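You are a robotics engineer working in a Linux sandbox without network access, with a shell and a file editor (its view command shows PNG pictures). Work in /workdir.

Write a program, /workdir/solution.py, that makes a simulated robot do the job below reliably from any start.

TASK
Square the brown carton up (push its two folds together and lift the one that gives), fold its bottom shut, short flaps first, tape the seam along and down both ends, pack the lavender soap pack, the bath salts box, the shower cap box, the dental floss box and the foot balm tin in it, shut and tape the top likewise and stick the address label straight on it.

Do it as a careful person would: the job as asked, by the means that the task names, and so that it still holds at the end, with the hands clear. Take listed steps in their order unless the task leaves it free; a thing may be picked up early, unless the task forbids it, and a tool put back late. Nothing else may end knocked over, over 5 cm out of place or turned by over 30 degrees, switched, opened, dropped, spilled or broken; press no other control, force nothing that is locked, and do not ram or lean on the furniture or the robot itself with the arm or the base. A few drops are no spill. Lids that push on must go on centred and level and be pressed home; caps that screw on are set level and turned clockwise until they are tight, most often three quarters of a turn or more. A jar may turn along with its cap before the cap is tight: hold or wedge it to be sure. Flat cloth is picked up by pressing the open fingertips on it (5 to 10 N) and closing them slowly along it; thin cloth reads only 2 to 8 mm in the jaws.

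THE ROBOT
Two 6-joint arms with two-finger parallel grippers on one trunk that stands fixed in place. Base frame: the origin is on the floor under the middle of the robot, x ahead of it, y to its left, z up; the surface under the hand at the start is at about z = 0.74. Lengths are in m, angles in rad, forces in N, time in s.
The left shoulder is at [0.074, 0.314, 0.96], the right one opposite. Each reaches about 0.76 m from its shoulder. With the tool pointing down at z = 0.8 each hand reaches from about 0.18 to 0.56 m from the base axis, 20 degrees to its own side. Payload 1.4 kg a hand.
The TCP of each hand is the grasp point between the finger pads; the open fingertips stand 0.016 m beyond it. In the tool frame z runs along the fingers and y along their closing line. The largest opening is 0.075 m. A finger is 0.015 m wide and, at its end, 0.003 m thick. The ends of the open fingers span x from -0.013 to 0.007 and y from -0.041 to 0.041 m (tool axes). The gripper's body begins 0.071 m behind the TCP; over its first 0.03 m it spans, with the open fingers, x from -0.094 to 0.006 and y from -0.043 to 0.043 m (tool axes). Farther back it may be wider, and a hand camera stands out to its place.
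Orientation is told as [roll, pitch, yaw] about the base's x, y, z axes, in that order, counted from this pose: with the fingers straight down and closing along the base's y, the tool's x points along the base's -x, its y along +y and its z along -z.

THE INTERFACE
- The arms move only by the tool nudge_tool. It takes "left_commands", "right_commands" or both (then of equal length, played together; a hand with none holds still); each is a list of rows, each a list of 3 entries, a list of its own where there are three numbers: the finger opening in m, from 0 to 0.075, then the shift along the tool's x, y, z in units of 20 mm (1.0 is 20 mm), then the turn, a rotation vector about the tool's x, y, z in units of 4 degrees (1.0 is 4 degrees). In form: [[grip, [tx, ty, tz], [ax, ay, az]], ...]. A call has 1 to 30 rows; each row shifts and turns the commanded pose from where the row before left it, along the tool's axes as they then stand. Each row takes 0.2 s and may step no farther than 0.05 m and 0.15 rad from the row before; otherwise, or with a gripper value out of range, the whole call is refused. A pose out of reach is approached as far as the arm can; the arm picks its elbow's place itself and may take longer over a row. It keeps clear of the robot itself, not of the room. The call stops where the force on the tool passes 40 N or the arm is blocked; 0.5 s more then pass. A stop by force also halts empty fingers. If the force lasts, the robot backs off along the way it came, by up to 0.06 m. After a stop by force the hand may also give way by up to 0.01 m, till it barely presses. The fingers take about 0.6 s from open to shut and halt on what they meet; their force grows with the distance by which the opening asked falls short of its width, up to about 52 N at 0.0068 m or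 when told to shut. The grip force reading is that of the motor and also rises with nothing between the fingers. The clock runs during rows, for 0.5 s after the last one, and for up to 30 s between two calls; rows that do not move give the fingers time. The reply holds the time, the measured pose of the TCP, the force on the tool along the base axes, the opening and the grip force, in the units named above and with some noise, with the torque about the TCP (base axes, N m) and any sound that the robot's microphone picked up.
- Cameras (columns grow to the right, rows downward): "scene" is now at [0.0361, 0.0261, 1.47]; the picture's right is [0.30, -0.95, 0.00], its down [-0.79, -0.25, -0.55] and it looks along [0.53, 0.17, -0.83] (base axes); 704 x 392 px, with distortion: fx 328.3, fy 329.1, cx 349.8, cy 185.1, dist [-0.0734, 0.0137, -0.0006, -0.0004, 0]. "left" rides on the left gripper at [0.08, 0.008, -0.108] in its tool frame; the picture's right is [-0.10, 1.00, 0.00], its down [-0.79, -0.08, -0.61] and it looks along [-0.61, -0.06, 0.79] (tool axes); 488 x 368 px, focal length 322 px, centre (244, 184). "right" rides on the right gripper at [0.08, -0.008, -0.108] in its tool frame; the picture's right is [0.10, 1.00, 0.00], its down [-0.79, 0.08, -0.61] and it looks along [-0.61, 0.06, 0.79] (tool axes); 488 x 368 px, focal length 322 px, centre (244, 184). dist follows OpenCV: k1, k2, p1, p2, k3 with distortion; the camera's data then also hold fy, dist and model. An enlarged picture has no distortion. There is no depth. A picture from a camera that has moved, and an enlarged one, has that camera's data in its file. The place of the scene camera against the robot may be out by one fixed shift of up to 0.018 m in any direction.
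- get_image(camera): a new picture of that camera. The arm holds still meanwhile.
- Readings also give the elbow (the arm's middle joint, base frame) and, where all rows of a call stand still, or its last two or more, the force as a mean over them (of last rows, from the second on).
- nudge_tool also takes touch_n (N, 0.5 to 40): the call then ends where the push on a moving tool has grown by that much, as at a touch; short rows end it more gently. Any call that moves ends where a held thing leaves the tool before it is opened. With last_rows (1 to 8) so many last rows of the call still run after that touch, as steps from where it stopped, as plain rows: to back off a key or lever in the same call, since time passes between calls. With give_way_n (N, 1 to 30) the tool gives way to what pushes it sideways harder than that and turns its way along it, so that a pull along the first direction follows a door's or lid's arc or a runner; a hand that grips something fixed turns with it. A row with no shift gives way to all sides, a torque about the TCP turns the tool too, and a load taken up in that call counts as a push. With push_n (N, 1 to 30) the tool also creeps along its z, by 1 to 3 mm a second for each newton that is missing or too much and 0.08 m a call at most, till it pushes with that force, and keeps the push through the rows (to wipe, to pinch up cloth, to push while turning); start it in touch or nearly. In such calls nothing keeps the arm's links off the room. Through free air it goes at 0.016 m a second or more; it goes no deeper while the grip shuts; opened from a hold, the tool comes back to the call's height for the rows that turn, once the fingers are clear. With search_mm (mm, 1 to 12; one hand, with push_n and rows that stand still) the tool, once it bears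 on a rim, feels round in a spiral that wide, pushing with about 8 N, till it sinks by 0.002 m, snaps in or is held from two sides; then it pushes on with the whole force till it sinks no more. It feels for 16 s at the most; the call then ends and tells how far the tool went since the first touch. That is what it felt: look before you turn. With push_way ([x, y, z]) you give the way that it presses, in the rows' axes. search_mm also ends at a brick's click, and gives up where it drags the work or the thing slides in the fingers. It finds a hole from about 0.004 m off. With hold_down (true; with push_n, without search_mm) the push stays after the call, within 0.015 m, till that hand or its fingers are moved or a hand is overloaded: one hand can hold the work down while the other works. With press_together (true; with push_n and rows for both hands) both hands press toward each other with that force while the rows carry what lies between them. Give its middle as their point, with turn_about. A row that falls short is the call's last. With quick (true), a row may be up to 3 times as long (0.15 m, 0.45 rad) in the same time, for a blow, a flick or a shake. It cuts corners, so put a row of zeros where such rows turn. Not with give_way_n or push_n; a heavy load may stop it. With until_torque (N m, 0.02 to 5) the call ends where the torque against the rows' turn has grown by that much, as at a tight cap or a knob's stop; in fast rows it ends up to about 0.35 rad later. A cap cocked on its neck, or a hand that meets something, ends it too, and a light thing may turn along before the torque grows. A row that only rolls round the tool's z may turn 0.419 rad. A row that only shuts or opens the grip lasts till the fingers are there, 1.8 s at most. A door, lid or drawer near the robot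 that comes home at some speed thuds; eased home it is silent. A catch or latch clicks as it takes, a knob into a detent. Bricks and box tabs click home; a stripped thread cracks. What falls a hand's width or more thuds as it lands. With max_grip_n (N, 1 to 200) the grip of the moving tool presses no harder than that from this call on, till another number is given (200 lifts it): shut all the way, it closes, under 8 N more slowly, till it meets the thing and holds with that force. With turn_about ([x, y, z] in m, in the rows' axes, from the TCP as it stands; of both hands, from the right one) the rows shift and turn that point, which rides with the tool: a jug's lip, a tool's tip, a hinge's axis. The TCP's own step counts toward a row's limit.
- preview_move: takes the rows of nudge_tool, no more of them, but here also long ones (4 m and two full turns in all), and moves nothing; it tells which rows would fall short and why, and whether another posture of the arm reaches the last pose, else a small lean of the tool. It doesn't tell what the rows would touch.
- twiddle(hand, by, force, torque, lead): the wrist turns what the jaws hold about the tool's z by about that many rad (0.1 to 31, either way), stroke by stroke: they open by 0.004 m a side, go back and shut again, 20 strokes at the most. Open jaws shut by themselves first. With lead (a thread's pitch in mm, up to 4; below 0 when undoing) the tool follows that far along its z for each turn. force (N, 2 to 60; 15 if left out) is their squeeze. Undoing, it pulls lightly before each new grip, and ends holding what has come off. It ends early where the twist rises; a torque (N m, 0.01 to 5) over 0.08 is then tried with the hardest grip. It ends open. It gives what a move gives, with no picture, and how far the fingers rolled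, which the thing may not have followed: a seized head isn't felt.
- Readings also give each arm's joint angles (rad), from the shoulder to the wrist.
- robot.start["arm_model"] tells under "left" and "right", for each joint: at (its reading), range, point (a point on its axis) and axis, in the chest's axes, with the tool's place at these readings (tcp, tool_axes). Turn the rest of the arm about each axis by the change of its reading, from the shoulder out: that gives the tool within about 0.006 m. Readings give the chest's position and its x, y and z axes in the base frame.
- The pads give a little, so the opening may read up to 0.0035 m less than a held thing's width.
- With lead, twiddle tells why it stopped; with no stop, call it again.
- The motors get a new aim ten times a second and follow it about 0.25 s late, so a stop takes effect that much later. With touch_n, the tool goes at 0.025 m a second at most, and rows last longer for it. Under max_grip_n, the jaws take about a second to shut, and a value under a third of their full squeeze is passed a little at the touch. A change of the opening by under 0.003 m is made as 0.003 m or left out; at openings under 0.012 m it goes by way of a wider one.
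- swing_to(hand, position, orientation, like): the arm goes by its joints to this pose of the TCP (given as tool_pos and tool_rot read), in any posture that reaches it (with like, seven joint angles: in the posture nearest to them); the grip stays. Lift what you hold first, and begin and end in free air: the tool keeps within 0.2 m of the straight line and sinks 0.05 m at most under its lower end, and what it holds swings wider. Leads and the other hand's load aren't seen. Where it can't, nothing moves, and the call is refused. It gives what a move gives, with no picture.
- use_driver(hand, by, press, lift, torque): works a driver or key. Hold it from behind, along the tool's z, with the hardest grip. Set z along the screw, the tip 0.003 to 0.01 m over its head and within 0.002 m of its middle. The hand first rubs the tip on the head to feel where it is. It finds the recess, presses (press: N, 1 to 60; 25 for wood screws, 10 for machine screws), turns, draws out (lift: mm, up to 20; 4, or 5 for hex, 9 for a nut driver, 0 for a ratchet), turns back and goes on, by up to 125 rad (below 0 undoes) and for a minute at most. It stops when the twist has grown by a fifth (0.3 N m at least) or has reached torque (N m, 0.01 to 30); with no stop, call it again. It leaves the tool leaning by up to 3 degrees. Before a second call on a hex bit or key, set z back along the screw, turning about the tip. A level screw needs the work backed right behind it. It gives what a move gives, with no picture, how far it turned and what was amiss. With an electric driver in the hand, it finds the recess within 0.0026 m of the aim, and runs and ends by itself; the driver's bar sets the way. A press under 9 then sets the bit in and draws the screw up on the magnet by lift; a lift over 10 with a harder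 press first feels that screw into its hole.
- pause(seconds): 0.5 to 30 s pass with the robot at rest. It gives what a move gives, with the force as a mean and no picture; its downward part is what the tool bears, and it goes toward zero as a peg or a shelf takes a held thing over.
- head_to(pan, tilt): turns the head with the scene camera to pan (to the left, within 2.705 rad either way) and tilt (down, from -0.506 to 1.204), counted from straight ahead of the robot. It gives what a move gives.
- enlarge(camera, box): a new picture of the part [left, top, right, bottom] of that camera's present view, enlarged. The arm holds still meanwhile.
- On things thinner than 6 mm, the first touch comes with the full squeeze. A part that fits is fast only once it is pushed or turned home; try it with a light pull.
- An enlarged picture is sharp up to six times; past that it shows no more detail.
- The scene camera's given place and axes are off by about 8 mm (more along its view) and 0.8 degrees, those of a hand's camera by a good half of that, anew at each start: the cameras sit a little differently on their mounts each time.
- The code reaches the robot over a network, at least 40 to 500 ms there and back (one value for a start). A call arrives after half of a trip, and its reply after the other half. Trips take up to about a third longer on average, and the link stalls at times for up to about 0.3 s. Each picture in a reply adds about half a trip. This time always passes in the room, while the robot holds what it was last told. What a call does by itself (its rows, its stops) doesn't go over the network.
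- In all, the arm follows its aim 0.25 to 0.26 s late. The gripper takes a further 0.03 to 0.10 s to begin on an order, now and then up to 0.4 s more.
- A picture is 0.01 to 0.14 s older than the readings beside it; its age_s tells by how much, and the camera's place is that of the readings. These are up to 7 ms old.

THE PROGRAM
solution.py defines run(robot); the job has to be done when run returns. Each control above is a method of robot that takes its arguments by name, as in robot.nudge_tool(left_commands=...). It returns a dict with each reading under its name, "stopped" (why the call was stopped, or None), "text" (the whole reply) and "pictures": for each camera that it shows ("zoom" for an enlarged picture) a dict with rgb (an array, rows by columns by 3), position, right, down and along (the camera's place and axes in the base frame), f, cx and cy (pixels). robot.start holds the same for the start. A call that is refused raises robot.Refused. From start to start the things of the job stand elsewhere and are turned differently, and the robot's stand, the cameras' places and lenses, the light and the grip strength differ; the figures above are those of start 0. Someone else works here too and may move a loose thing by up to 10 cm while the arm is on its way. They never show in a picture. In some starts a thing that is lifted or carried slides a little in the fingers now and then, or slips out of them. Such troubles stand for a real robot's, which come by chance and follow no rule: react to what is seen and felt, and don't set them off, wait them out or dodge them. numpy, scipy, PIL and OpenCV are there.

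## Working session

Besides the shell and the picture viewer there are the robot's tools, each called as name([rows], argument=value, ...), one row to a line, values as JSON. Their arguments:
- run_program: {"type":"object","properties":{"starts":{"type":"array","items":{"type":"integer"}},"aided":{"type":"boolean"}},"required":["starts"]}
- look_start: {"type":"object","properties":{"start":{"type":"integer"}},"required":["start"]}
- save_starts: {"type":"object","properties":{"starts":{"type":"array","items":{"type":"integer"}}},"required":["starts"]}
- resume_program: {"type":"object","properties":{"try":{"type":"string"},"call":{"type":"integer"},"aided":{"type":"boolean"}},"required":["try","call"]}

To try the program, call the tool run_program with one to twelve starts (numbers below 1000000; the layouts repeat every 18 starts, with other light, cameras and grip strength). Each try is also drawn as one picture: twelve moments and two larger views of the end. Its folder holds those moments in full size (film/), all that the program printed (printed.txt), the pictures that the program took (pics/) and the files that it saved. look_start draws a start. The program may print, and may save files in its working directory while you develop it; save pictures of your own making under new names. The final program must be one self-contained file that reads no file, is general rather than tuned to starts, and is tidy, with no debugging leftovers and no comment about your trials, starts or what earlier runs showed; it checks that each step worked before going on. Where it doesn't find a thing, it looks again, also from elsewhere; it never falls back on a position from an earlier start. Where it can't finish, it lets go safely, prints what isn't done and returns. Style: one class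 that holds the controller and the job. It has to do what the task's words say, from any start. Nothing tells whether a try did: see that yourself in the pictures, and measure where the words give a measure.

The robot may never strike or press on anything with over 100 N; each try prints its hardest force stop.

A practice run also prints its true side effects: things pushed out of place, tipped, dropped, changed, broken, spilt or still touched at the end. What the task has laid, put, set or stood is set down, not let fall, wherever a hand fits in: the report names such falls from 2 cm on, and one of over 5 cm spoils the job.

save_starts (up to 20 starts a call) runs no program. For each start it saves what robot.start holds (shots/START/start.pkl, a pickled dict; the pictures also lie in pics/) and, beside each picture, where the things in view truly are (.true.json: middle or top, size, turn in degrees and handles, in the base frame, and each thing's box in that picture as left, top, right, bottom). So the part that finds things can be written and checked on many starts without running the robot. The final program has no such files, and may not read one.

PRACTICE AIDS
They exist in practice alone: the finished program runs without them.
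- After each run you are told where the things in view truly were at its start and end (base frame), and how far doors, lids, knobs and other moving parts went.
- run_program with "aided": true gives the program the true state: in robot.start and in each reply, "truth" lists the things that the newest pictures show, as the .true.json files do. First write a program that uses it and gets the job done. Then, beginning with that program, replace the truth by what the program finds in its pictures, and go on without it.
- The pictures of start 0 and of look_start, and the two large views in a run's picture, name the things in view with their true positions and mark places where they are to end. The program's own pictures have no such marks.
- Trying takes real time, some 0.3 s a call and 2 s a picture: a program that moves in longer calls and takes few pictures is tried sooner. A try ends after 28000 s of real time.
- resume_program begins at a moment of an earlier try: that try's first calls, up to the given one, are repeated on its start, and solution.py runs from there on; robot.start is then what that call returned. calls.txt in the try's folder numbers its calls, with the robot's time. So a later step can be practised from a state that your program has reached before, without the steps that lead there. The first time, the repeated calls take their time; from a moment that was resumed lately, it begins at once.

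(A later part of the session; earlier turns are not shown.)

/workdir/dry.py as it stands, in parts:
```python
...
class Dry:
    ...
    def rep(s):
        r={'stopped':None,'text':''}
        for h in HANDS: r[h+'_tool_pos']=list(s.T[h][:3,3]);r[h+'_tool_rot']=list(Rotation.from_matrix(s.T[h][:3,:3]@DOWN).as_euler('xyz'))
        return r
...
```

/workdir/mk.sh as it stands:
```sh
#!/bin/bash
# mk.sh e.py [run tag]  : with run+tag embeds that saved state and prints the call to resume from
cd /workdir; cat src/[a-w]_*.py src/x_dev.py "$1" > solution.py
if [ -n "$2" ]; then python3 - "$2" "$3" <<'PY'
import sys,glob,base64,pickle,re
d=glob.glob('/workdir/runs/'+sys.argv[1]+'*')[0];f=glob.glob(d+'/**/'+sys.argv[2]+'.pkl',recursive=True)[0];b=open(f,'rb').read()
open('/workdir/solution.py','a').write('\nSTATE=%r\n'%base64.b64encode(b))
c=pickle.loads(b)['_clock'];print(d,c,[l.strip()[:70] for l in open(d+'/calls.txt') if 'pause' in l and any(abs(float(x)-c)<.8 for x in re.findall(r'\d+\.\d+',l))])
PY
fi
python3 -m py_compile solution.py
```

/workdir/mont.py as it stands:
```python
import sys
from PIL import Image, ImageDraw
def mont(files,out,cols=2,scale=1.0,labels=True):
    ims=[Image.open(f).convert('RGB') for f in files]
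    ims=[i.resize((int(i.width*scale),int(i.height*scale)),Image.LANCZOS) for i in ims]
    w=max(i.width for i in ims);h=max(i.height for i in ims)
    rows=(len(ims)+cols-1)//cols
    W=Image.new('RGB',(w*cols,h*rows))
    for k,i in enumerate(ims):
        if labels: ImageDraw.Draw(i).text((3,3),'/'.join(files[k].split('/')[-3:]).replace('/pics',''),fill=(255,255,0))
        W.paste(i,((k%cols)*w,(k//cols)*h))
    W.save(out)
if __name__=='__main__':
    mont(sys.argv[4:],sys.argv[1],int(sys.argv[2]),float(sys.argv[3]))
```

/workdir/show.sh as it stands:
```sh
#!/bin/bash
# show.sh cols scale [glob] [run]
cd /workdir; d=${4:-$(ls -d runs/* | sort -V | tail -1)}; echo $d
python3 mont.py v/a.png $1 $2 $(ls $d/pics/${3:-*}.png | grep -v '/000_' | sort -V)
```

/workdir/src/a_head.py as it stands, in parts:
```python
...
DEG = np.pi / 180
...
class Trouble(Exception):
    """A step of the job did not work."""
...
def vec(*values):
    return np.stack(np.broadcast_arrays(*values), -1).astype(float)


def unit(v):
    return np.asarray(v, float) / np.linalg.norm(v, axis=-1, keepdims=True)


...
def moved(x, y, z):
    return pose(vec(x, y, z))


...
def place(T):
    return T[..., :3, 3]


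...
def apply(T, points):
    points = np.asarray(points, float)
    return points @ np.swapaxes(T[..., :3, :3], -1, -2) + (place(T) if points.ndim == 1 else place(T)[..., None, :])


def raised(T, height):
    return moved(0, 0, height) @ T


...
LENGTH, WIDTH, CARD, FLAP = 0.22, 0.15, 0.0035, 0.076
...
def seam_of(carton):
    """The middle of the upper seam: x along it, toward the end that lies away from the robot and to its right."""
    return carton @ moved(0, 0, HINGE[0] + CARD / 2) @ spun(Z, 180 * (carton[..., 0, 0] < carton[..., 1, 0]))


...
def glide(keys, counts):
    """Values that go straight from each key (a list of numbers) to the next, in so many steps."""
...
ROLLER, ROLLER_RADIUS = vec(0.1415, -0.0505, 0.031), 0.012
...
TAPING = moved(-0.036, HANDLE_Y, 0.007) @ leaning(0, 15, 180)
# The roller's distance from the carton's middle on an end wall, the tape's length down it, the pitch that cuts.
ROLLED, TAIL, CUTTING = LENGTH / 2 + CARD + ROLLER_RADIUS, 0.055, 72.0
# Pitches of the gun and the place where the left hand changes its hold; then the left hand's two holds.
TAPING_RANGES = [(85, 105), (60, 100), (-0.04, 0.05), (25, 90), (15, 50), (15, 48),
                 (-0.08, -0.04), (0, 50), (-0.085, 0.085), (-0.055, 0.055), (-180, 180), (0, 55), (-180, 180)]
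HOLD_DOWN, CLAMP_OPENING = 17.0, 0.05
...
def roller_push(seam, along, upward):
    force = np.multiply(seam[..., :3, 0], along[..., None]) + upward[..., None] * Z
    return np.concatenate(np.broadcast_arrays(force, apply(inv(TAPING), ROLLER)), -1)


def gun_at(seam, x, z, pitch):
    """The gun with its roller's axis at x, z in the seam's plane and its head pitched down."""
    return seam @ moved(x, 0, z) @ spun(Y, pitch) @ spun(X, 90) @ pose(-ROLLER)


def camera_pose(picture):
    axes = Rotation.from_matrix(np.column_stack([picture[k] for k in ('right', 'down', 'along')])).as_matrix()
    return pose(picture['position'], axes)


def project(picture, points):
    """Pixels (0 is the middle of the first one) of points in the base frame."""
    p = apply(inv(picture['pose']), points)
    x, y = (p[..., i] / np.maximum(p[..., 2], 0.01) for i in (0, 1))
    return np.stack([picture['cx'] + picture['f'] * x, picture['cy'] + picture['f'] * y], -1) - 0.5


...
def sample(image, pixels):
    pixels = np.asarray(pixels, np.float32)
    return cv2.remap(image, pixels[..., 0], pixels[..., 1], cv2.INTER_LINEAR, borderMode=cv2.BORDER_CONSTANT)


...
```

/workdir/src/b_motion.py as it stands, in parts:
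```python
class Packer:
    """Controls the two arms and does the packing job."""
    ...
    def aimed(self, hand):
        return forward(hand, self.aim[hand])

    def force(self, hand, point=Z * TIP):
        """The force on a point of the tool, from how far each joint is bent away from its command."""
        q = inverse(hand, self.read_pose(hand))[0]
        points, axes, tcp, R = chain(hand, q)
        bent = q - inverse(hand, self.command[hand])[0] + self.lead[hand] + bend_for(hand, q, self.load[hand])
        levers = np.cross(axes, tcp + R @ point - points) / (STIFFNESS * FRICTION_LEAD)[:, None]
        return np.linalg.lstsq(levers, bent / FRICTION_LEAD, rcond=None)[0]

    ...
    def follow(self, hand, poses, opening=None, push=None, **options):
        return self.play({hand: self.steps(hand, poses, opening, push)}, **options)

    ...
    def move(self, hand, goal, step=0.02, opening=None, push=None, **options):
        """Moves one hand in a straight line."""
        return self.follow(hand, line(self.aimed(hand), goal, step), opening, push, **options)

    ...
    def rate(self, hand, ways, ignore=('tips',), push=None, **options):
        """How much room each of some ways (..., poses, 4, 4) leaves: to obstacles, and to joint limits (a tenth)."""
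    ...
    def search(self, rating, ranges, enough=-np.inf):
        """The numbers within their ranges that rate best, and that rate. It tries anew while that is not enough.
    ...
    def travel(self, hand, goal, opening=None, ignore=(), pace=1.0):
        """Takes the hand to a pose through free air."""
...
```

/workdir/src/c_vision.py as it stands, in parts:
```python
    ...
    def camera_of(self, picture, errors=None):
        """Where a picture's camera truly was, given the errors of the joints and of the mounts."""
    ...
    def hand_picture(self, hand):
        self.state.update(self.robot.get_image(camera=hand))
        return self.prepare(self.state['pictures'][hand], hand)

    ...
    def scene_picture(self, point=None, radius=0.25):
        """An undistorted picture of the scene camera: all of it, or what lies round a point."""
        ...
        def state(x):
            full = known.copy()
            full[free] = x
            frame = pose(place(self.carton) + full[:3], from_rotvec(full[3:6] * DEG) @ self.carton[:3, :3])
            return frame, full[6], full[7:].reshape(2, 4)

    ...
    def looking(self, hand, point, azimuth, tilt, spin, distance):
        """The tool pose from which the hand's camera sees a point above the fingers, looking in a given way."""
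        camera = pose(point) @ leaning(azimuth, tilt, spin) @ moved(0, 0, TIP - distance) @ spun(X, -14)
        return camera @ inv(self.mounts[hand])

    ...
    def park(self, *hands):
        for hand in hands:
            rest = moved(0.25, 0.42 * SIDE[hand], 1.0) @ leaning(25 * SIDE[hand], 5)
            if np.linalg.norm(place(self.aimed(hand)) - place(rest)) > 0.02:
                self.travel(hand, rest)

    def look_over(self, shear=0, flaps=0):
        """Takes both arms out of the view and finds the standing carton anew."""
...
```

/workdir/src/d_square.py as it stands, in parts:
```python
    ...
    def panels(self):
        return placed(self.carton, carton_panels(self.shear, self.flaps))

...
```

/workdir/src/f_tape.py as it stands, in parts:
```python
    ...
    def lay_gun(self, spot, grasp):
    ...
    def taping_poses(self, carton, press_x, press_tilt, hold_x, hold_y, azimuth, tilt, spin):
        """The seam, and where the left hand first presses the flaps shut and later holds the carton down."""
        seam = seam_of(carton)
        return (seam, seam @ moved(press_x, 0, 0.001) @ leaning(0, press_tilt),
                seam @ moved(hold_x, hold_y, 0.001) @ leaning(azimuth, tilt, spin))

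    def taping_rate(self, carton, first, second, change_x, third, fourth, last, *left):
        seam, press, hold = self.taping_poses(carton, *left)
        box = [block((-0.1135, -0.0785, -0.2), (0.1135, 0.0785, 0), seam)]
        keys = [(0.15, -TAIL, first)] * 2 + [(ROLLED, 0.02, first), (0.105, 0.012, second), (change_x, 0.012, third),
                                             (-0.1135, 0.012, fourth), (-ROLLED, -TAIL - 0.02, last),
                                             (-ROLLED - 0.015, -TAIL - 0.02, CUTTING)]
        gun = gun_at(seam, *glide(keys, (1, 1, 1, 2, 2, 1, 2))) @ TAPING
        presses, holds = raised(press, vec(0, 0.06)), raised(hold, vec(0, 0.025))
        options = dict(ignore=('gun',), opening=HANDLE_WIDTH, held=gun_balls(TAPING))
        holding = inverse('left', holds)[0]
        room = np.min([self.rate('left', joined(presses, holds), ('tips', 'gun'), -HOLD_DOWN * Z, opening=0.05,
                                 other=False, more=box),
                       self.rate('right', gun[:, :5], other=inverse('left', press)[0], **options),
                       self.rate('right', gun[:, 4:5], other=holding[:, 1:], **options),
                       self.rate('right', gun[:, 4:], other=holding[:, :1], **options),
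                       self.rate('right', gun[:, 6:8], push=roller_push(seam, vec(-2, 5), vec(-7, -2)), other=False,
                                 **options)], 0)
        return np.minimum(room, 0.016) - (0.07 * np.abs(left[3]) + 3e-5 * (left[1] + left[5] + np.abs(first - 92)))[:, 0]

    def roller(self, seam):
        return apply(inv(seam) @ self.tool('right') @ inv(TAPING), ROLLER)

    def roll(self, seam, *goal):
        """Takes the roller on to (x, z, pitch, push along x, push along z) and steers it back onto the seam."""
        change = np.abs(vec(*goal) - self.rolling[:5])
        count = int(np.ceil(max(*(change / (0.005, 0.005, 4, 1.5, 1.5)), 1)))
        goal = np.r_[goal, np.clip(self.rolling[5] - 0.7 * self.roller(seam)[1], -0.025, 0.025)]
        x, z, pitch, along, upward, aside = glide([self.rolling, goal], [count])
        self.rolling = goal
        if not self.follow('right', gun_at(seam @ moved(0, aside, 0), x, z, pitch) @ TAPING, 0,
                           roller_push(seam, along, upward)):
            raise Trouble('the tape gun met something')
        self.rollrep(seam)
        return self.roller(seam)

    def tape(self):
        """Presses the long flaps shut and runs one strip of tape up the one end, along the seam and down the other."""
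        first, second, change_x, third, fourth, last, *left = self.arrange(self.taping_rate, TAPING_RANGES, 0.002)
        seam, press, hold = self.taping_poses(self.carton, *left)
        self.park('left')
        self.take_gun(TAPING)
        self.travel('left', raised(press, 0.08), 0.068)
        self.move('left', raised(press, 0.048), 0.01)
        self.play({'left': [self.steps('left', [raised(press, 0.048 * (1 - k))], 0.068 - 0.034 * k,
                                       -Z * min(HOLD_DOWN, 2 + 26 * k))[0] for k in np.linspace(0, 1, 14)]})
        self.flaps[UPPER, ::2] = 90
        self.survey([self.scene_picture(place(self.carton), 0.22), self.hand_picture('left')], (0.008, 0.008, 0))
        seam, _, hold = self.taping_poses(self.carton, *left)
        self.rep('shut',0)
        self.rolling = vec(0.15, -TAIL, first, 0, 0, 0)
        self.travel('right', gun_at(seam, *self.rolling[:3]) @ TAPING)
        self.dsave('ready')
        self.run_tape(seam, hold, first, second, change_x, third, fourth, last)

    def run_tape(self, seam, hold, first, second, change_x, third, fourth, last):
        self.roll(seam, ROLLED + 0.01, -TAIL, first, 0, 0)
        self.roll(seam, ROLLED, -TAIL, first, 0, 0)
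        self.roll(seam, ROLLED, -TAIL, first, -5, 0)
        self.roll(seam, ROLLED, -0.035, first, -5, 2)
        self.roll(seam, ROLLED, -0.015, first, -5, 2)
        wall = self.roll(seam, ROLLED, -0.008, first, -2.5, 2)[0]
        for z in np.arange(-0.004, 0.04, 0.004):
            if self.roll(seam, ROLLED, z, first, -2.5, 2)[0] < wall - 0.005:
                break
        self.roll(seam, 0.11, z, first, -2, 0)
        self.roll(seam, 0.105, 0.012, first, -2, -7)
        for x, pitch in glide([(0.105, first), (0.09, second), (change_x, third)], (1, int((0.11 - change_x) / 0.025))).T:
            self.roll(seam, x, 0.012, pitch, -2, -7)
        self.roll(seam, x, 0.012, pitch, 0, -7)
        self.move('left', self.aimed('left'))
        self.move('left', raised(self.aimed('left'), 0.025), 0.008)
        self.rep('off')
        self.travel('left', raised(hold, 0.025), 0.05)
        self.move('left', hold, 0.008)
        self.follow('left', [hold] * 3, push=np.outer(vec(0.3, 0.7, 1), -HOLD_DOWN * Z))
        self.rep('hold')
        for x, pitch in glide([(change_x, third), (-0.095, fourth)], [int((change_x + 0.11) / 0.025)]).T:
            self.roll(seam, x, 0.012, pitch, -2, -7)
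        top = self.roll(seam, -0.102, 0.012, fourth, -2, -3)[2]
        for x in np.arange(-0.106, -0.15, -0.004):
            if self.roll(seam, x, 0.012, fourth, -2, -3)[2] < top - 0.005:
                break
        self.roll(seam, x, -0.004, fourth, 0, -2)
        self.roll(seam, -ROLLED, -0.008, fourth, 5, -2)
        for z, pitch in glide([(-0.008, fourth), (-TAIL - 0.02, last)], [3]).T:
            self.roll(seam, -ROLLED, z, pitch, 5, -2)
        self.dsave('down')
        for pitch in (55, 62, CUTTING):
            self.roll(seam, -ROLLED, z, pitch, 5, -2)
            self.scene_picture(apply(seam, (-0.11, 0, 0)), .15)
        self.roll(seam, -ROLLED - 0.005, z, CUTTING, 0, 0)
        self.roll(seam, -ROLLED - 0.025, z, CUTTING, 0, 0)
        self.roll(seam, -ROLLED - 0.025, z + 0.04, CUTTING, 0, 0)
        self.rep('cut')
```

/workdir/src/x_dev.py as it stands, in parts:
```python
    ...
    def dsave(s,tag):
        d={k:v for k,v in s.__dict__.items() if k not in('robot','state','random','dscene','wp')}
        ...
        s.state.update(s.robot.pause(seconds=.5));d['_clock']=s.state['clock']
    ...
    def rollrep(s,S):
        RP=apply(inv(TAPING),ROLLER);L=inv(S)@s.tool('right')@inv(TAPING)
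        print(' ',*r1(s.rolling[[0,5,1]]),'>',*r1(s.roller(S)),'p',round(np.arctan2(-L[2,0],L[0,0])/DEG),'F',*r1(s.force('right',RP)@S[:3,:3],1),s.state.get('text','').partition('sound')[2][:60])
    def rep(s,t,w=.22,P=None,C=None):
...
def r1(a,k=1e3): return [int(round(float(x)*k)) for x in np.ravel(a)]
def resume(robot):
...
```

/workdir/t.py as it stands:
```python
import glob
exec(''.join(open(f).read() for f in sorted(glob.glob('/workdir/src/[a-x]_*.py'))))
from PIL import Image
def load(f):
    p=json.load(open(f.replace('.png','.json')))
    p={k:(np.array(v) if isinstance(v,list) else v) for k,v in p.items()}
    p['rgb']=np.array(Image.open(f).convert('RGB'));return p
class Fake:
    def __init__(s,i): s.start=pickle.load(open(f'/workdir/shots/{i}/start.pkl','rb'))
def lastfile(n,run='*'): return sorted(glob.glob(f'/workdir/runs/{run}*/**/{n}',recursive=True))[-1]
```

resume_program(try="063_start7", call=130, aided=true)

```text
start 7: the program ran to its end; ended at 437 s after 77 calls; force stops 0; side effects: pc carton front bottom is still touched; pc gun is still touched; picture: runs/064_start7/film.png
truly, at the start (base frame, m): brown carton middle [0.426, 0.039, 0.742], turned -92.0 degrees; lavender soap pack middle [0.353, 0.226, 0.754], turned 92.0 degrees; brown carton inside top [0.381, 0.041, 0.818], turned -92.0 degrees; bath salts box middle [0.33, 0.336, 0.759], turned 92.0 degrees; shower cap box middle [0.433, 0.288, 0.751], turned -112.0 degrees; dental floss box middle [0.385, 0.445, 0.75], turned 28.0 degrees; foot balm tin middle [0.248, 0.269, 0.752], turned 164.0 degrees; address label middle [0.635, -0.202, 0.815], turned -69.0 degrees; blue tape gun middle [0.433, -0.408, 0.769], turned -7.0 degrees; brown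 carton left bottom flap middle [0.342, 0.078, 0.748], turned to 0.0 degrees (shut 90.0, open 0.0); brown carton right bottom flap middle [0.333, -0.142, 0.744], turned to -0.0 degrees (shut 90.0, open 0.0); brown carton left wall middle [0.427, 0.074, 0.748], turned to 2.0 degrees (shut 90.0, open 0.0); brown carton front bottom flap middle [0.337, 0.043, 0.742], turned to 0.0 degrees (shut 90.0, open 0.0); brown carton right wall middle [0.418, -0.146, 0.744], turned to 2.0 degrees (shut 90.0, open 0.0); brown carton back bottom flap middle [0.331, -0.107, 0.751], turned to 0.0 degrees (shut 90.0, open 0.0); brown carton back wall middle [0.419, -0.111, 0.751], turned to 178.0 degrees (shut 90.0, open 0.0)
truly, at the end (base frame, m): brown carton middle [0.481, -0.041, 0.866], turned 154.0 degrees; lavender soap pack middle [0.353, 0.226, 0.754], turned 92.0 degrees; brown carton inside top [0.447, -0.11, 0.911], turned 154.0 degrees; bath salts box middle [0.33, 0.336, 0.759], turned 92.0 degrees; shower cap box middle [0.433, 0.288, 0.751], turned -112.0 degrees; foot balm tin middle [0.248, 0.269, 0.752], turned 164.0 degrees; address label middle [0.635, -0.202, 0.815], turned -69.0 degrees; brown carton front bottom flap middle [0.464, -0.075, 0.917], turned to 90.3 degrees (shut 90.0, open 0.0); blue tape gun middle [0.307, -0.034, 1.03], turned -30.0 degrees; brown carton right bottom flap middle [0.378, -0.078, 0.913], turned to 90.0 degrees (shut 90.0, open 0.0); brown carton back bottom flap middle [0.426, -0.143, 0.917], turned to 90.2 degrees (shut 90.0, open 0.0); brown carton left bottom flap middle [0.512, -0.14, 0.913], turned to 90.0 degrees (shut 90.0, open 0.0); brown carton right wall middle [0.344, -0.06, 0.866], turned to 87.9 degrees (shut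 90.0, open 0.0); brown carton left wall middle [0.546, -0.158, 0.866], turned to 87.9 degrees (shut 90.0, open 0.0); brown carton back wall middle [0.409, -0.177, 0.866], turned to 92.1 degrees (shut 90.0, open 0.0); brown carton front top flap middle [0.482, -0.039, 0.778], turned to -3.1 degrees (shut 90.0, open 0.0)
truly, parts that move: brown carton left bottom flap turns from 90 (shut) to 0 (open) degrees: 0 at the start, 0 to 147.2 on the way, 90 at the end; brown carton right bottom flap turns from 90 (shut) to 0 (open) degrees: -0 at the start, -0 to 148.3 on the way, 90 at the end; brown carton left wall turns from 90 (shut) to 0 (open) degrees: 2 at the start, 2 to 92.9 on the way, 87.9 at the end; brown carton front bottom flap turns from 90 (shut) to 0 (open) degrees: 0 at the start, -1 to 90.3 on the way, 90.3 at the end; brown carton right wall turns from 90 (shut) to 0 (open) degrees: 2 at the start, 2 to 92.9 on the way, 87.9 at the end; brown carton back bottom flap turns from 90 (shut) to 0 (open) degrees: 0 at the start, -23.5 to 90.3 on the way, 90.2 at the end; brown carton back wall turns from 90 (shut) to 0 (open) degrees: 178 at the start, 87.1 to 178 on the way, 92.1 at the end; brown carton back top flap turns from 90 (shut) to 0 (open) degrees: -1.3 at the start, -1.3 to 1.4 on the way, 1.4 at the end
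!park [364, -415] 32 [29]
!here [ 91.148  61.405   0.047  90.     49.247  45.085  -0.053  40.096   0.006   0.046 -58.924  44.457  71.419] [10]
!survey [438, -99, 866] [152, 87] [90, 93, 90, 93, 0, 0, 0, 0] [101, 17] front [477, -33, 866]
shut l[68,0,46]F[3,0,18]w34.4 r[-78,354,-32]F[-1,0,-1]w21.9 BBF=90.3 C[482,-34,866]y152t90 FBF=90.3 LBF=90.2 RBF=90.1 RTF=0.9 RW=87.9 
  136 1 -55 > 134 -2 -64 p 92 F 0 0 -1 
  126 2 -55 > 127 0 -63 p 92 F 0 0 0 
  126 2 -55 > 122 0 -64 p 93 F 5 0 -1 
  126 2 -35 > 122 -1 -39 p 93 F 5 -1 -2 
  126 3 -15 > 122 0 -18 p 93 F 5 -1 -2 
  126 3 -8 > 123 1 -9 p 92 F 2 -1 -1 
  126 2 -4 > 119 4 -4 p 93 F 2 0 -1 
  126 -1 0 > 100 0 5 p 96 F 1 -1 0 
  110 -1 0 > 80 1 4 p 96 F 0 0 2 
  105 -2 12 > 69 -8 3 p 98 F 0 0 7 
  90 4 12 > 59 4 1 p 67 F -1 -1 9 
  69 1 12 > 45 -3 1 p 80 F 1 0 7 
  47 3 12 > 20 -6 2 p 95 F 1 0 6 
  47 7 12 > 28 -2 2 p 94 F -1 -1 7 
off l[55,2,75]F[-1,0,-1]w33.9 r[-74,-27,228]F[3,4,5]w21.9 BBF=90.3 C[482,-35,866]y152t90 FBF=90.3 LBF=90.2 RBF=90.2 RTF=0.9 RW=87.9 
hold l[-4,-47,63]F[2,-2,20]w48.5 r[-75,-28,227]F[3,4,5]w21.9 BBF=90.3 C[481,-36,866]y152t90 FBF=90.3 LBF=90.2 LW=87.9 RBF=90.2 RW=87.9 
  24 8 12 > 15 0 3 p 86 F 2 -1 8 
  0 8 12 > 10 -5 2 p 77 F 3 -3 8 
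  -24 12 12 > -40 5 2 p 72 F 1 -1 7 
  -48 8 12 > -66 6 2 p 66 F 1 0 7 
  -71 4 12 > -88 4 2 p 59 F 1 0 7 
  -95 2 12 > -129 -36 -50 p 55 F 1 1 0 
  -102 25 12 > -131 6 -31 p 55 F 0 1 -2 
  -106 21 12 > -134 5 -27 p 54 F 0 1 -3 
  -110 17 12 > -137 2 -26 p 54 F 1 1 -3 
  -114 16 12 > -141 2 -26 p 54 F 1 2 -3 
  -118 15 12 > -143 0 -24 p 53 F 1 1 -3 
  -122 15 12 > -147 1 -23 p 53 F 1 1 -2 
  -126 15 12 > -150 0 -23 p 53 F 1 2 -3 
  -130 15 12 > -154 -1 -24 p 53 F 1 2 -3 
  -134 15 12 > -157 0 -24 p 53 F 1 1 -3 
  -138 15 12 > -161 0 -24 p 53 F 1 1 -3 
  -142 15 12 > -165 0 -23 p 53 F 1 1 -3 
  -146 15 12 > -169 -1 -24 p 53 F 1 1 -3 
  -146 16 -4 > -155 2 -27 p 51 F -1 0 -1 
  -126 14 -8 > -117 -5 -22 p 48 F -3 0 -1 
  -126 18 -30 > -116 -4 -47 p 47 F -2 2 -3 
  -126 20 -53 > -115 -1 -70 p 46 F -1 3 -4 
  -126 21 -75 > -116 -1 -91 p 44 F -1 2 -4 
  -126 21 -75 > -120 15 -77 p 53 F -3 2 -1 
  -126 11 -75 > -124 18 -66 p 61 F -4 2 1 
  -126 -2 -75 > -124 19 -51 p 70 F -5 1 3 
  -130 -15 -75 > -138 1 -61 p 73 F -1 1 1 
  -150 -15 -75 > -153 -15 -75 p 73 F 0 1 -1 
  -150 -5 -35 > -153 -11 -45 p 73 F 0 2 -3 
cut l[-5,-44,62]F[1,0,19]w48.6 r[175,-18,186]F[0,-3,-2]w21.9 BBF=90.2 C[481,-41,866]y154t90 FBF=90.3 LBF=90 LW=87.9 RBF=90 RW=87.9
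```

```bash
cd /workdir && ls runs/064_start7/pics | head -30; ./show.sh 3 0.7 '*zoom*'
```

```text
186_zoom.json
186_zoom.png
187_left.json
187_left.png
208_zoom.json
208_zoom.png
212_zoom.json
212_zoom.png
240_zoom.json
240_zoom.png
242_zoom.json
242_zoom.png
244_zoom.json
244_zoom.png
248_zoom.json
248_zoom.png
runs/064_start7
```

View /workdir/v/a.png

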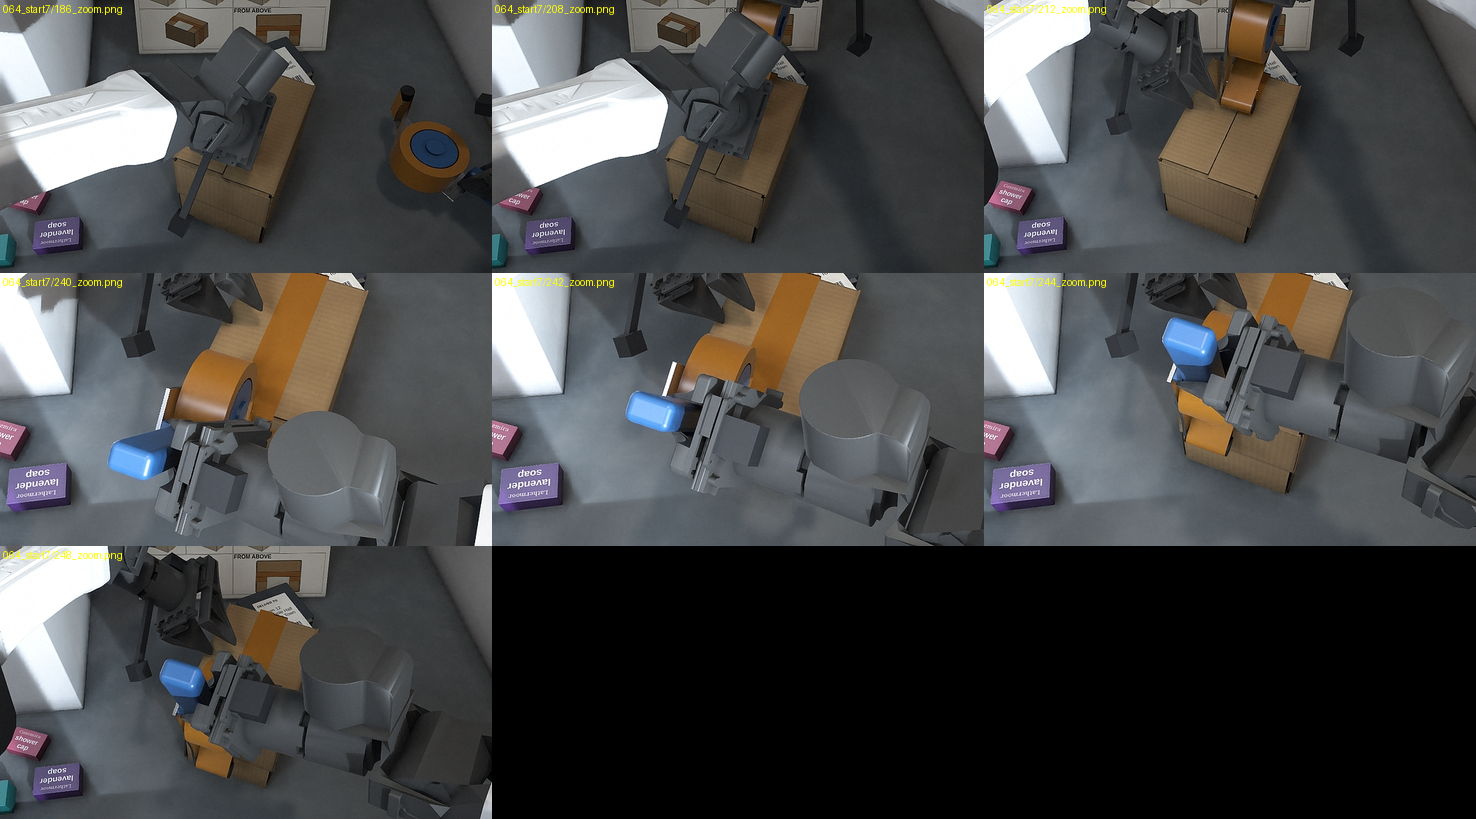

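View /workdir/runs/064_start7/film.png

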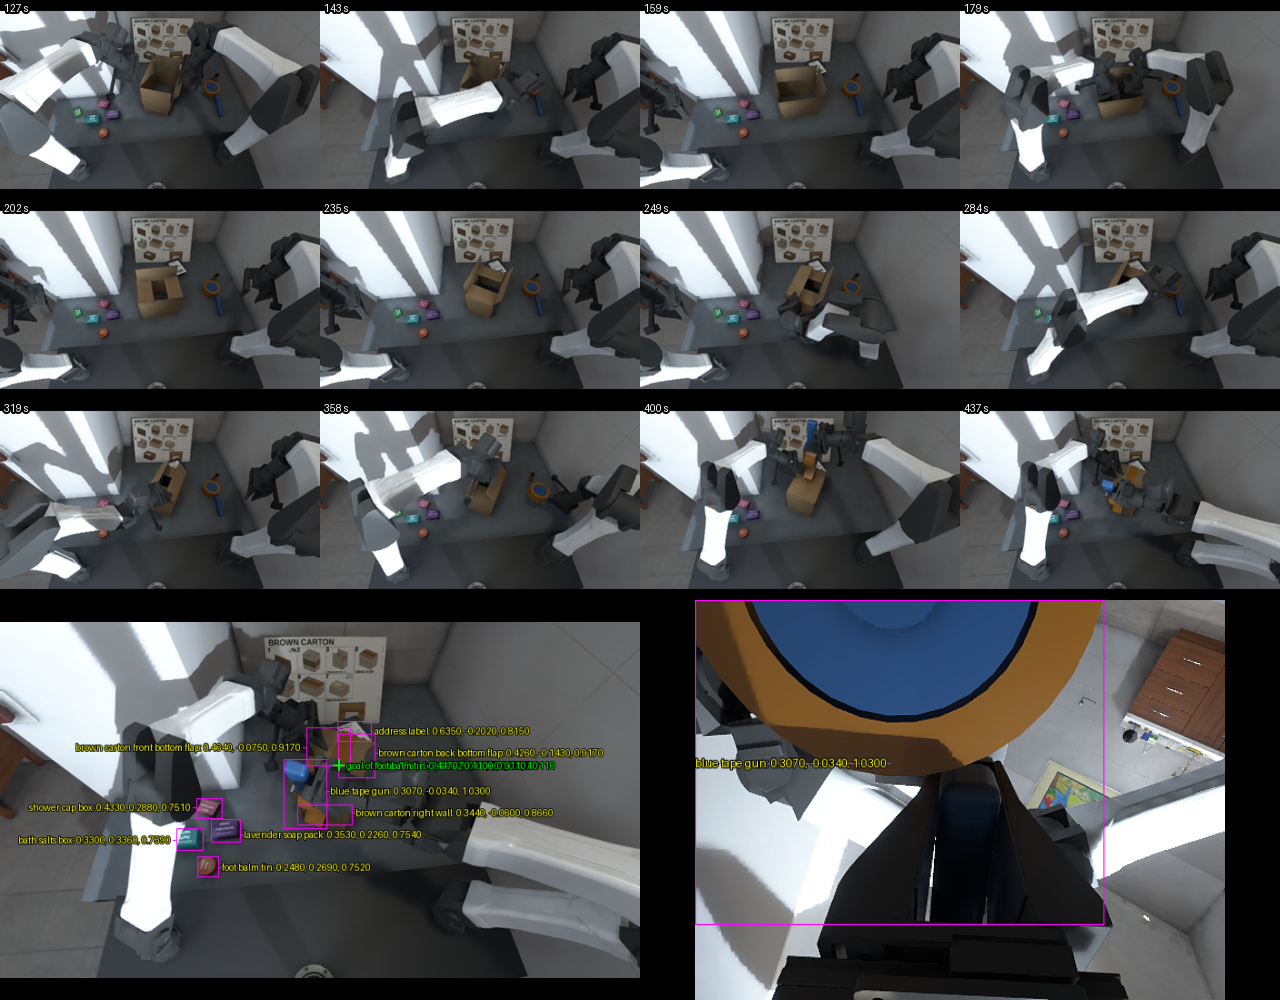

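```bash
cd /workdir
cat > e.py <<'EOF'
def run(robot):
    s=resume(robot);S=seam_of(s.carton)
    s.move('right',gun_at(S,-.17,.05,70)@TAPING,.01)
    s.rollrep(S)
    s.move('left',s.aimed('left'));s.move('left',raised(s.aimed('left'),.04));s.park('left')
    s.scene_picture(apply(S,(-.12,0,0)),.13)
    s.lay_gun(s.gun,TAPING);s.park('right')
    s.look_over()
    s.scene_picture(apply(S,(-.05,0,-.02)),.14)
    s.dsave('free')
    P=apply(S,(.114,0,-.03))
    def rating(az,tilt,spin,d):
        T=s.looking('right',P,az,tilt,spin,d);e=place(T@s.mounts['right'])
        return np.minimum(s.rate('right',T,more=s.panels()),.015)+.03*(unit(e-P)@S[:3,0])[:,0]
    c,r=s.search(rating,[(-180,180),(0,90),(0,360),(.15,.35)]);print(c,r)
    s.travel('right',s.looking('right',P,*c));s.hand_picture('right')
EOF
./mk.sh e.py 064 taped && python3 dry.py 7
```

```text
/workdir/runs/064_start7 436.6 ['207 436.6 s pause']
dry ok 12 calls
```

resume_program(try="064_start7", call=207, aided=true)

```text
start 7: the program ran to its end; ended at 471 s after 17 calls; force stops 0; side effects: none; picture: runs/065_start7/film.png
truly, at the start (base frame, m): brown carton middle [0.426, 0.039, 0.742], turned -92.0 degrees; lavender soap pack middle [0.353, 0.226, 0.754], turned 92.0 degrees; brown carton inside top [0.381, 0.041, 0.818], turned -92.0 degrees; bath salts box middle [0.33, 0.336, 0.759], turned 92.0 degrees; shower cap box middle [0.433, 0.288, 0.751], turned -112.0 degrees; dental floss box middle [0.385, 0.445, 0.75], turned 28.0 degrees; foot balm tin middle [0.248, 0.269, 0.752], turned 164.0 degrees; address label middle [0.635, -0.202, 0.815], turned -69.0 degrees; blue tape gun middle [0.433, -0.408, 0.769], turned -7.0 degrees; brown carton left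 bottom flap middle [0.342, 0.078, 0.748], turned to 0.0 degrees (shut 90.0, open 0.0); brown carton right bottom flap middle [0.333, -0.142, 0.744], turned to -0.0 degrees (shut 90.0, open 0.0); brown carton left wall middle [0.427, 0.074, 0.748], turned to 2.0 degrees (shut 90.0, open 0.0); brown carton front bottom flap middle [0.337, 0.043, 0.742], turned to 0.0 degrees (shut 90.0, open 0.0); brown carton right wall middle [0.418, -0.146, 0.744], turned to 2.0 degrees (shut 90.0, open 0.0); brown carton back bottom flap middle [0.331, -0.107, 0.751], turned to 0.0 degrees (shut 90.0, open 0.0); brown carton back wall middle [0.419, -0.111, 0.751], turned to 178.0 degrees (shut 90.0, open 0.0)
truly, at the end (base frame, m): brown carton middle [0.482, -0.039, 0.866], turned 154.0 degrees; lavender soap pack middle [0.353, 0.226, 0.754], turned 92.0 degrees; brown carton inside top [0.449, -0.108, 0.911], turned 154.0 degrees; bath salts box middle [0.33, 0.336, 0.759], turned 92.0 degrees; shower cap box middle [0.433, 0.288, 0.751], turned -112.0 degrees; dental floss box middle [0.385, 0.445, 0.75], turned 28.0 degrees; foot balm tin middle [0.248, 0.269, 0.752], turned 164.0 degrees; address label middle [0.635, -0.202, 0.815], turned -69.0 degrees; brown carton left bottom flap middle [0.513, -0.138, 0.913], turned to 90.0 degrees (shut 90.0, open 0.0); brown carton left wall middle [0.547, -0.156, 0.866], turned to 87.9 degrees (shut 90.0, open 0.0); brown carton back bottom flap middle [0.427, -0.141, 0.917], turned to 90.2 degrees (shut 90.0, open 0.0); brown carton back wall middle [0.41, -0.175, 0.866], turned to 92.1 degrees (shut 90.0, open 0.0); brown carton front bottom flap middle [0.465, -0.073, 0.917], turned to 90.3 degrees (shut 90.0, open 0.0);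 brown carton left top flap middle [0.547, -0.156, 0.782], turned to -0.8 degrees (shut 90.0, open 0.0); label feeder middle [0.659, -0.193, 0.777], turned -69.0 degrees; brown carton back top flap middle [0.411, -0.174, 0.778], turned to 1.3 degrees (shut 90.0, open 0.0)
truly, parts that move: brown carton left bottom flap turns from 90 (shut) to 0 (open) degrees: 0 at the start, 0 to 90.2 on the way, 90 at the end; brown carton right bottom flap turns from 90 (shut) to 0 (open) degrees: -0 at the start, -0 to 90.2 on the way, 90 at the end; brown carton left wall turns from 90 (shut) to 0 (open) degrees: 2 at the start, 2 to 87.9 on the way, 87.9 at the end; brown carton front bottom flap turns from 90 (shut) to 0 (open) degrees: 0 at the start, 0 to 90.3 on the way, 90.3 at the end; brown carton right wall turns from 90 (shut) to 0 (open) degrees: 2 at the start, 2 to 88.7 on the way, 87.9 at the end; brown carton back bottom flap turns from 90 (shut) to 0 (open) degrees: 0 at the start, 0 to 90.3 on the way, 90.2 at the end; brown carton back wall turns from 90 (shut) to 0 (open) degrees: 178 at the start, 91.3 to 178 on the way, 92.1 at the end; brown carton back top flap turns from 90 (shut) to 0 (open) degrees: 1.4 at the start, 1.3 to 2 on the way, 1.3 at the end
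  -150 -5 -35 > -172 -5 41 p 71 F 0 2 -3 
!survey [441, -106, 866] [155, 87] [90, 93, 90, 93, 0, 0, 0, 0] [94] front [477, -38, 866]
seen l[399,-395,132]F[0,0,-1]w49.9 r[35,365,132]F[0,0,-1]w60.0 BBF=90.2 BTF=1.3 C[482,-39,866]y154t90 LBF=90 RBF=90 RW=87.9 
[ 97.2163  71.3169 292.0924   0.2064] 0.0312610622105196
```

```bash
cd /workdir && ./show.sh 2 1.0
```

```text
runs/065_start7
```

View /workdir/v/a.png

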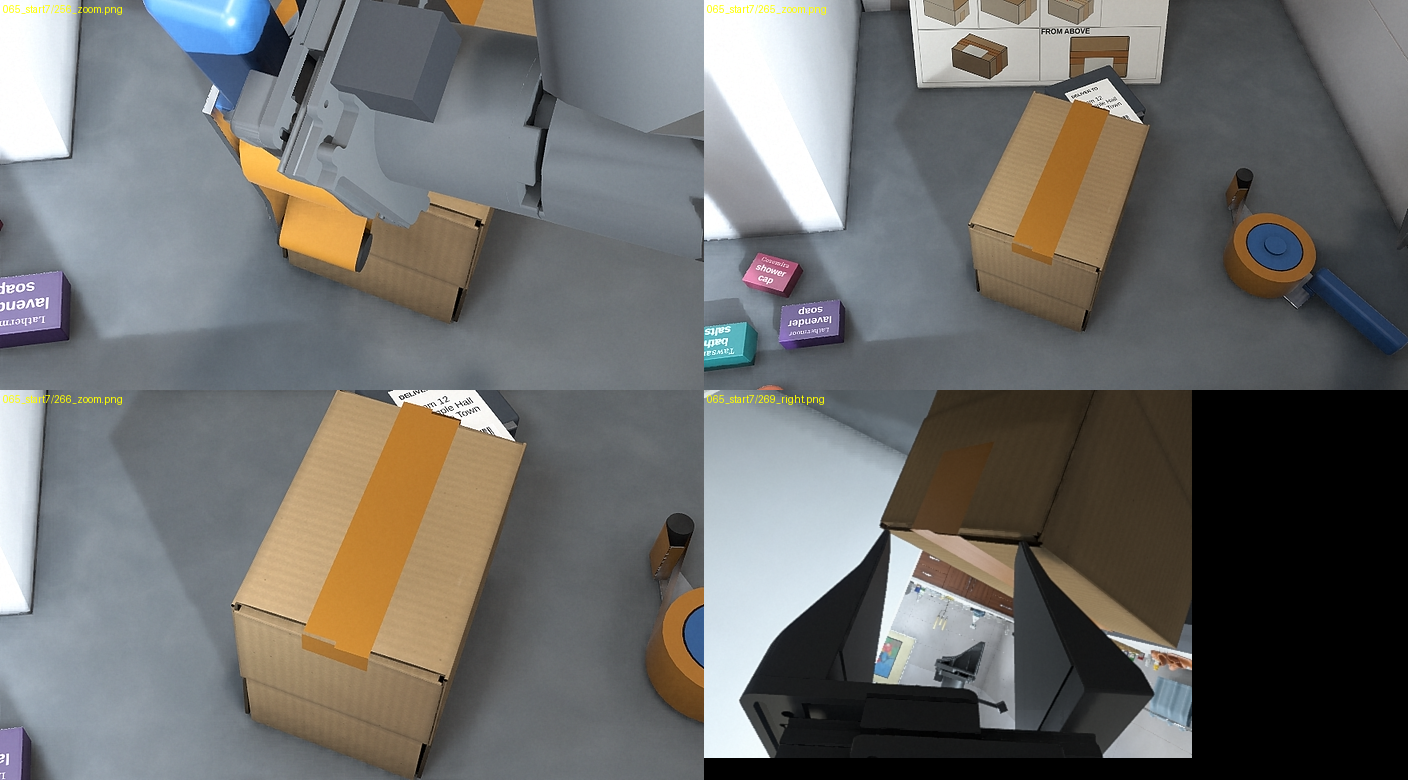

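```bash
cd /workdir && ls runs/064_start7; sed -n '188,200p' runs/064_start7/calls.txt | cut -c1-200; cat > s3.py <<'EOF'
from t import *
s=Packer.__new__(Packer);s.__dict__.update(pickle.load(open(lastfile('free.pkl','065'),'rb')))
S=seam_of(s.carton)
raw=load('runs/065_start7/pics/266_zoom.png');p={k:raw[k] for k in('f','cx','cy')};p.update(given=camera_pose(raw),hand=None);p['pose']=s.camera_of(p)
u,v=np.meshgrid(np.linspace(.085,-.085,340),np.linspace(.01,-.11,240))
W=apply(S,vec(-.1135,u,v).reshape(-1,3)).reshape(240,340,3);a=sample(raw['rgb'],project(p,W))
u,v=np.meshgrid(np.linspace(.085,-.085,340),np.linspace(.125,-.125,500))
W=apply(S,vec(v,u,0).reshape(-1,3)).reshape(500,340,3);b=sample(raw['rgb'],project(p,W))
im=np.vstack([b,a]);im[520::20,:8]=255
Image.fromarray(im).save('v/a.png')
print(b[250,170],b[250,60],a[40,170],a[150,170])
EOF
python3 s3.py
```

```text
calls.txt
down.pkl
film
film.png
pics
printed.txt
ready.pkl
solution.py
taped.pkl
188 416.2 s nudge_tool
189 417.0 s nudge_tool
190 417.8 s nudge_tool
191 419.2 s nudge_tool
192 420.8 s nudge_tool
193 422.4 s nudge_tool
194 423.9 s nudge_tool
195 425.5 s nudge_tool
196 426.6 s pause
197 427.8 s nudge_tool
198 427.8 s enlarge
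199 429.1 s nudge_tool
200 429.1 s enlarge
[188 125  49] [190 161 120] [168 116  51] [149 127  97]
```

View /workdir/v/a.png

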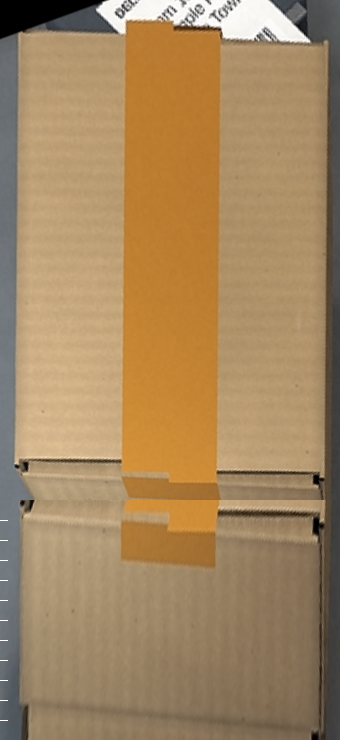

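```bash
cd /workdir
python3 - <<'EOF'
p='/workdir/src/f_tape.py';s=open(p).read()
a=s.index("    def roll(self");b=s.index("    def tape(self)")
s=s[:a]+'''    def roll(self, seam, x, z, pitch, along=0, upward=0):
        """Takes the roller on to x and z with a push along x or z, and steers it in the other directions."""
        start, goal = self.rolling[:5], vec(x, z, pitch, along, upward)
        stages = int(np.ceil(max(*np.abs(goal - start)[:3] / (0.014, 0.014, 7), 1)))
        for stage in range(1, stages + 1):
            miss = vec(self.rolling[0], 0, self.rolling[1]) - self.roller(seam)
            trim = np.clip(self.rolling[5:] + 0.6 * miss, -0.035, 0.035) * vec(along == 0, 1, upward == 0)
            aim = np.r_[start[:3] + (goal - start)[:3] * stage / stages, along, upward, trim]
            count = np.ceil(max(*np.abs(aim - self.rolling) / (0.005, 0.005, 4, 1.5, 1.5, 0.005, 0.005, 0.005), 1))
            values, self.rolling = glide([self.rolling, aim], [int(count)]), aim
            if not self.follow('right', gun_at(seam @ moved(*values[5:]), *values[:3]) @ TAPING, 0,
                               roller_push(seam, *values[3:5])):
                raise Trouble('the tape gun met something')
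            self.rollrep(seam)
        return self.roller(seam)

'''+s[b:]
s=s.replace("self.rolling = vec(0.15, -TAIL, first, 0, 0, 0)","self.rolling = np.r_[0.15, -TAIL, first, np.zeros(5)]")
a=s.index("    def run_tape(self")
s=s[:a]+'''    def run_tape(self, seam, hold, first, second, change_x, third, fourth, last):
        self.roll(seam, ROLLED + 0.002, -TAIL, first)
        self.roll(seam, ROLLED, -TAIL, first, -5)
        self.roll(seam, ROLLED, -0.018, first, -5)
        wall = self.roll(seam, ROLLED, -0.012, first, -3)[0]
        for z in np.arange(-0.008, 0.03, 0.004):
            x = self.roll(seam, ROLLED, z, first, -3)[0]
            if x < wall - 0.007:
                break
        x = self.rolling[0] = min(x, 0.108)
        self.rolling[3] = 0
        self.roll(seam, x, 0.012, first, 0, -3)
        self.roll(seam, x, 0.012, first, 0, -6)
        self.roll(seam, min(x, 0.085), 0.012, second, 0, -7)
        self.roll(seam, change_x, 0.012, third, 0, -7)
        self.move('left', self.aimed('left'))
        self.move('left', raised(self.aimed('left'), 0.025), 0.008)
        self.travel('left', raised(hold, 0.025), 0.05)
        self.move('left', hold, 0.008)
        self.follow('left', [hold] * 3, push=np.outer(vec(0.3, 0.7, 1), -HOLD_DOWN * Z))
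        self.rep('hold',0)
        self.roll(seam, -0.085, 0.012, fourth, 0, -7)
        self.dsave('top')
        top = self.roll(seam, -0.095, 0.012, fourth, 0, -3)[2]
        for x in np.arange(-0.1, -0.145, -0.004):
            z = self.roll(seam, x, 0.012, fourth, 0, -3)[2]
            if z < top - 0.007:
                break
        z = self.rolling[1] = min(z, -0.006)
        self.rolling[4] = 0
        self.roll(seam, -ROLLED, z, fourth, 3)
        self.roll(seam, -ROLLED, z, fourth, 5)
        self.roll(seam, -ROLLED, -LAST_TAIL, last, 5)
        self.dsave('down')
        for pitch in (45, 52, 58, 64, CUTTING):
            self.roll(seam, -ROLLED, -LAST_TAIL, pitch, 5)
        self.roll(seam, -ROLLED - 0.005, -LAST_TAIL, CUTTING)
        self.roll(seam, -ROLLED - 0.03, -LAST_TAIL, CUTTING)
        self.move('right', raised(self.aimed('right'), 0.1), 0.012)
        self.rep('cut',0)
'''
s=s.replace("(-ROLLED, -TAIL - 0.02, last),\n                                             (-ROLLED - 0.015, -TAIL - 0.02, CUTTING)]","(-ROLLED, -LAST_TAIL, last),\n                                             (-ROLLED - 0.015, -LAST_TAIL, CUTTING)]")
s=s.replace("3e-5 * (left[1] + left[5] + np.abs(first - 92)))[:, 0]","3e-5 * (left[1] + left[5] + np.abs(first - 92))\n                                          + 1e-5 * (np.abs(first - second) + np.abs(second - third)))[:, 0]")
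open(p,'w').write(s)
p='/workdir/src/a_head.py';s=open(p).read()
s=s.replace("ROLLED, TAIL, CUTTING = LENGTH / 2 + CARD + ROLLER_RADIUS, 0.055, 72.0","ROLLED, TAIL, LAST_TAIL, CUTTING = LENGTH / 2 + CARD + ROLLER_RADIUS, 0.05, 0.07, 70.0")
s=s.replace("(25, 90), (15, 50), (15, 48),","(25, 90), (15, 38), (15, 38),")
open(p,'w').write(s)
p='/workdir/src/x_dev.py';s=open(p).read()
a=s.index("        print(' ',*r1(s.rolling[[0,5,1]])");b=s.index("\n",a)
s=s[:a]+"""        snd=[l for l in s.state.get('text','').split('\\n') if not any(k in l for k in('left_','right_','clock','chest','head pan','truth'))]
        print('[',*r1(s.rolling[:2]),'>',*r1(s.roller(S)),'p%d'%round(np.arctan2(-L[2,0],L[0,0])/DEG),'F',*r1(s.force('right',RP)@S[:3,:3],1),str(snd)[:120] if str(snd)!=getattr(s,'snd','') else '',end=']');s.snd=str(snd)"""+s[b:]
open(p,'w').write(s)
EOF
cat > e.py <<'EOF'
def run(robot):
    s=resume(robot);s.room.pop('carton',None)
    left=(-0.053,40.096,0.006,0.046,-58.924,44.457,71.419)
    c,r=s.search(lambda *c:s.taping_rate(s.carton,*c,*[0*c[0]+v for v in left]),[(90,92)]+TAPING_RANGES[1:6]);print('!',c,r)
    seam,_,hold=s.taping_poses(s.carton,*left)
    s.rolling=np.r_[s.rolling[:3],np.zeros(5)]
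    s.run_tape(seam,hold,*c)
    s.move('left',s.aimed('left'));s.move('left',raised(s.aimed('left'),.04));s.park('left')
    s.lay_gun(s.gun,TAPING);s.look_over();s.scene_picture(apply(seam,(-.05,0,-.02)),.14);s.dsave('free')
EOF
./mk.sh e.py 064 ready && python3 dry.py 7
```

```text
/workdir/runs/064_start7 371.9 ['151 371.9 s pause']
dry ok 79 calls
! [92.     90.0997  0.0428 90.     38.     38.    ] -0.00021300734123230313
!cmdgap [109, 559, 6] roll 1369
!cmdgap [108, 561, 2] roll 1369
!cmdgap [108, 565, -3] roll 1369
!cmdgap [107, 569, -7] roll 1369
```

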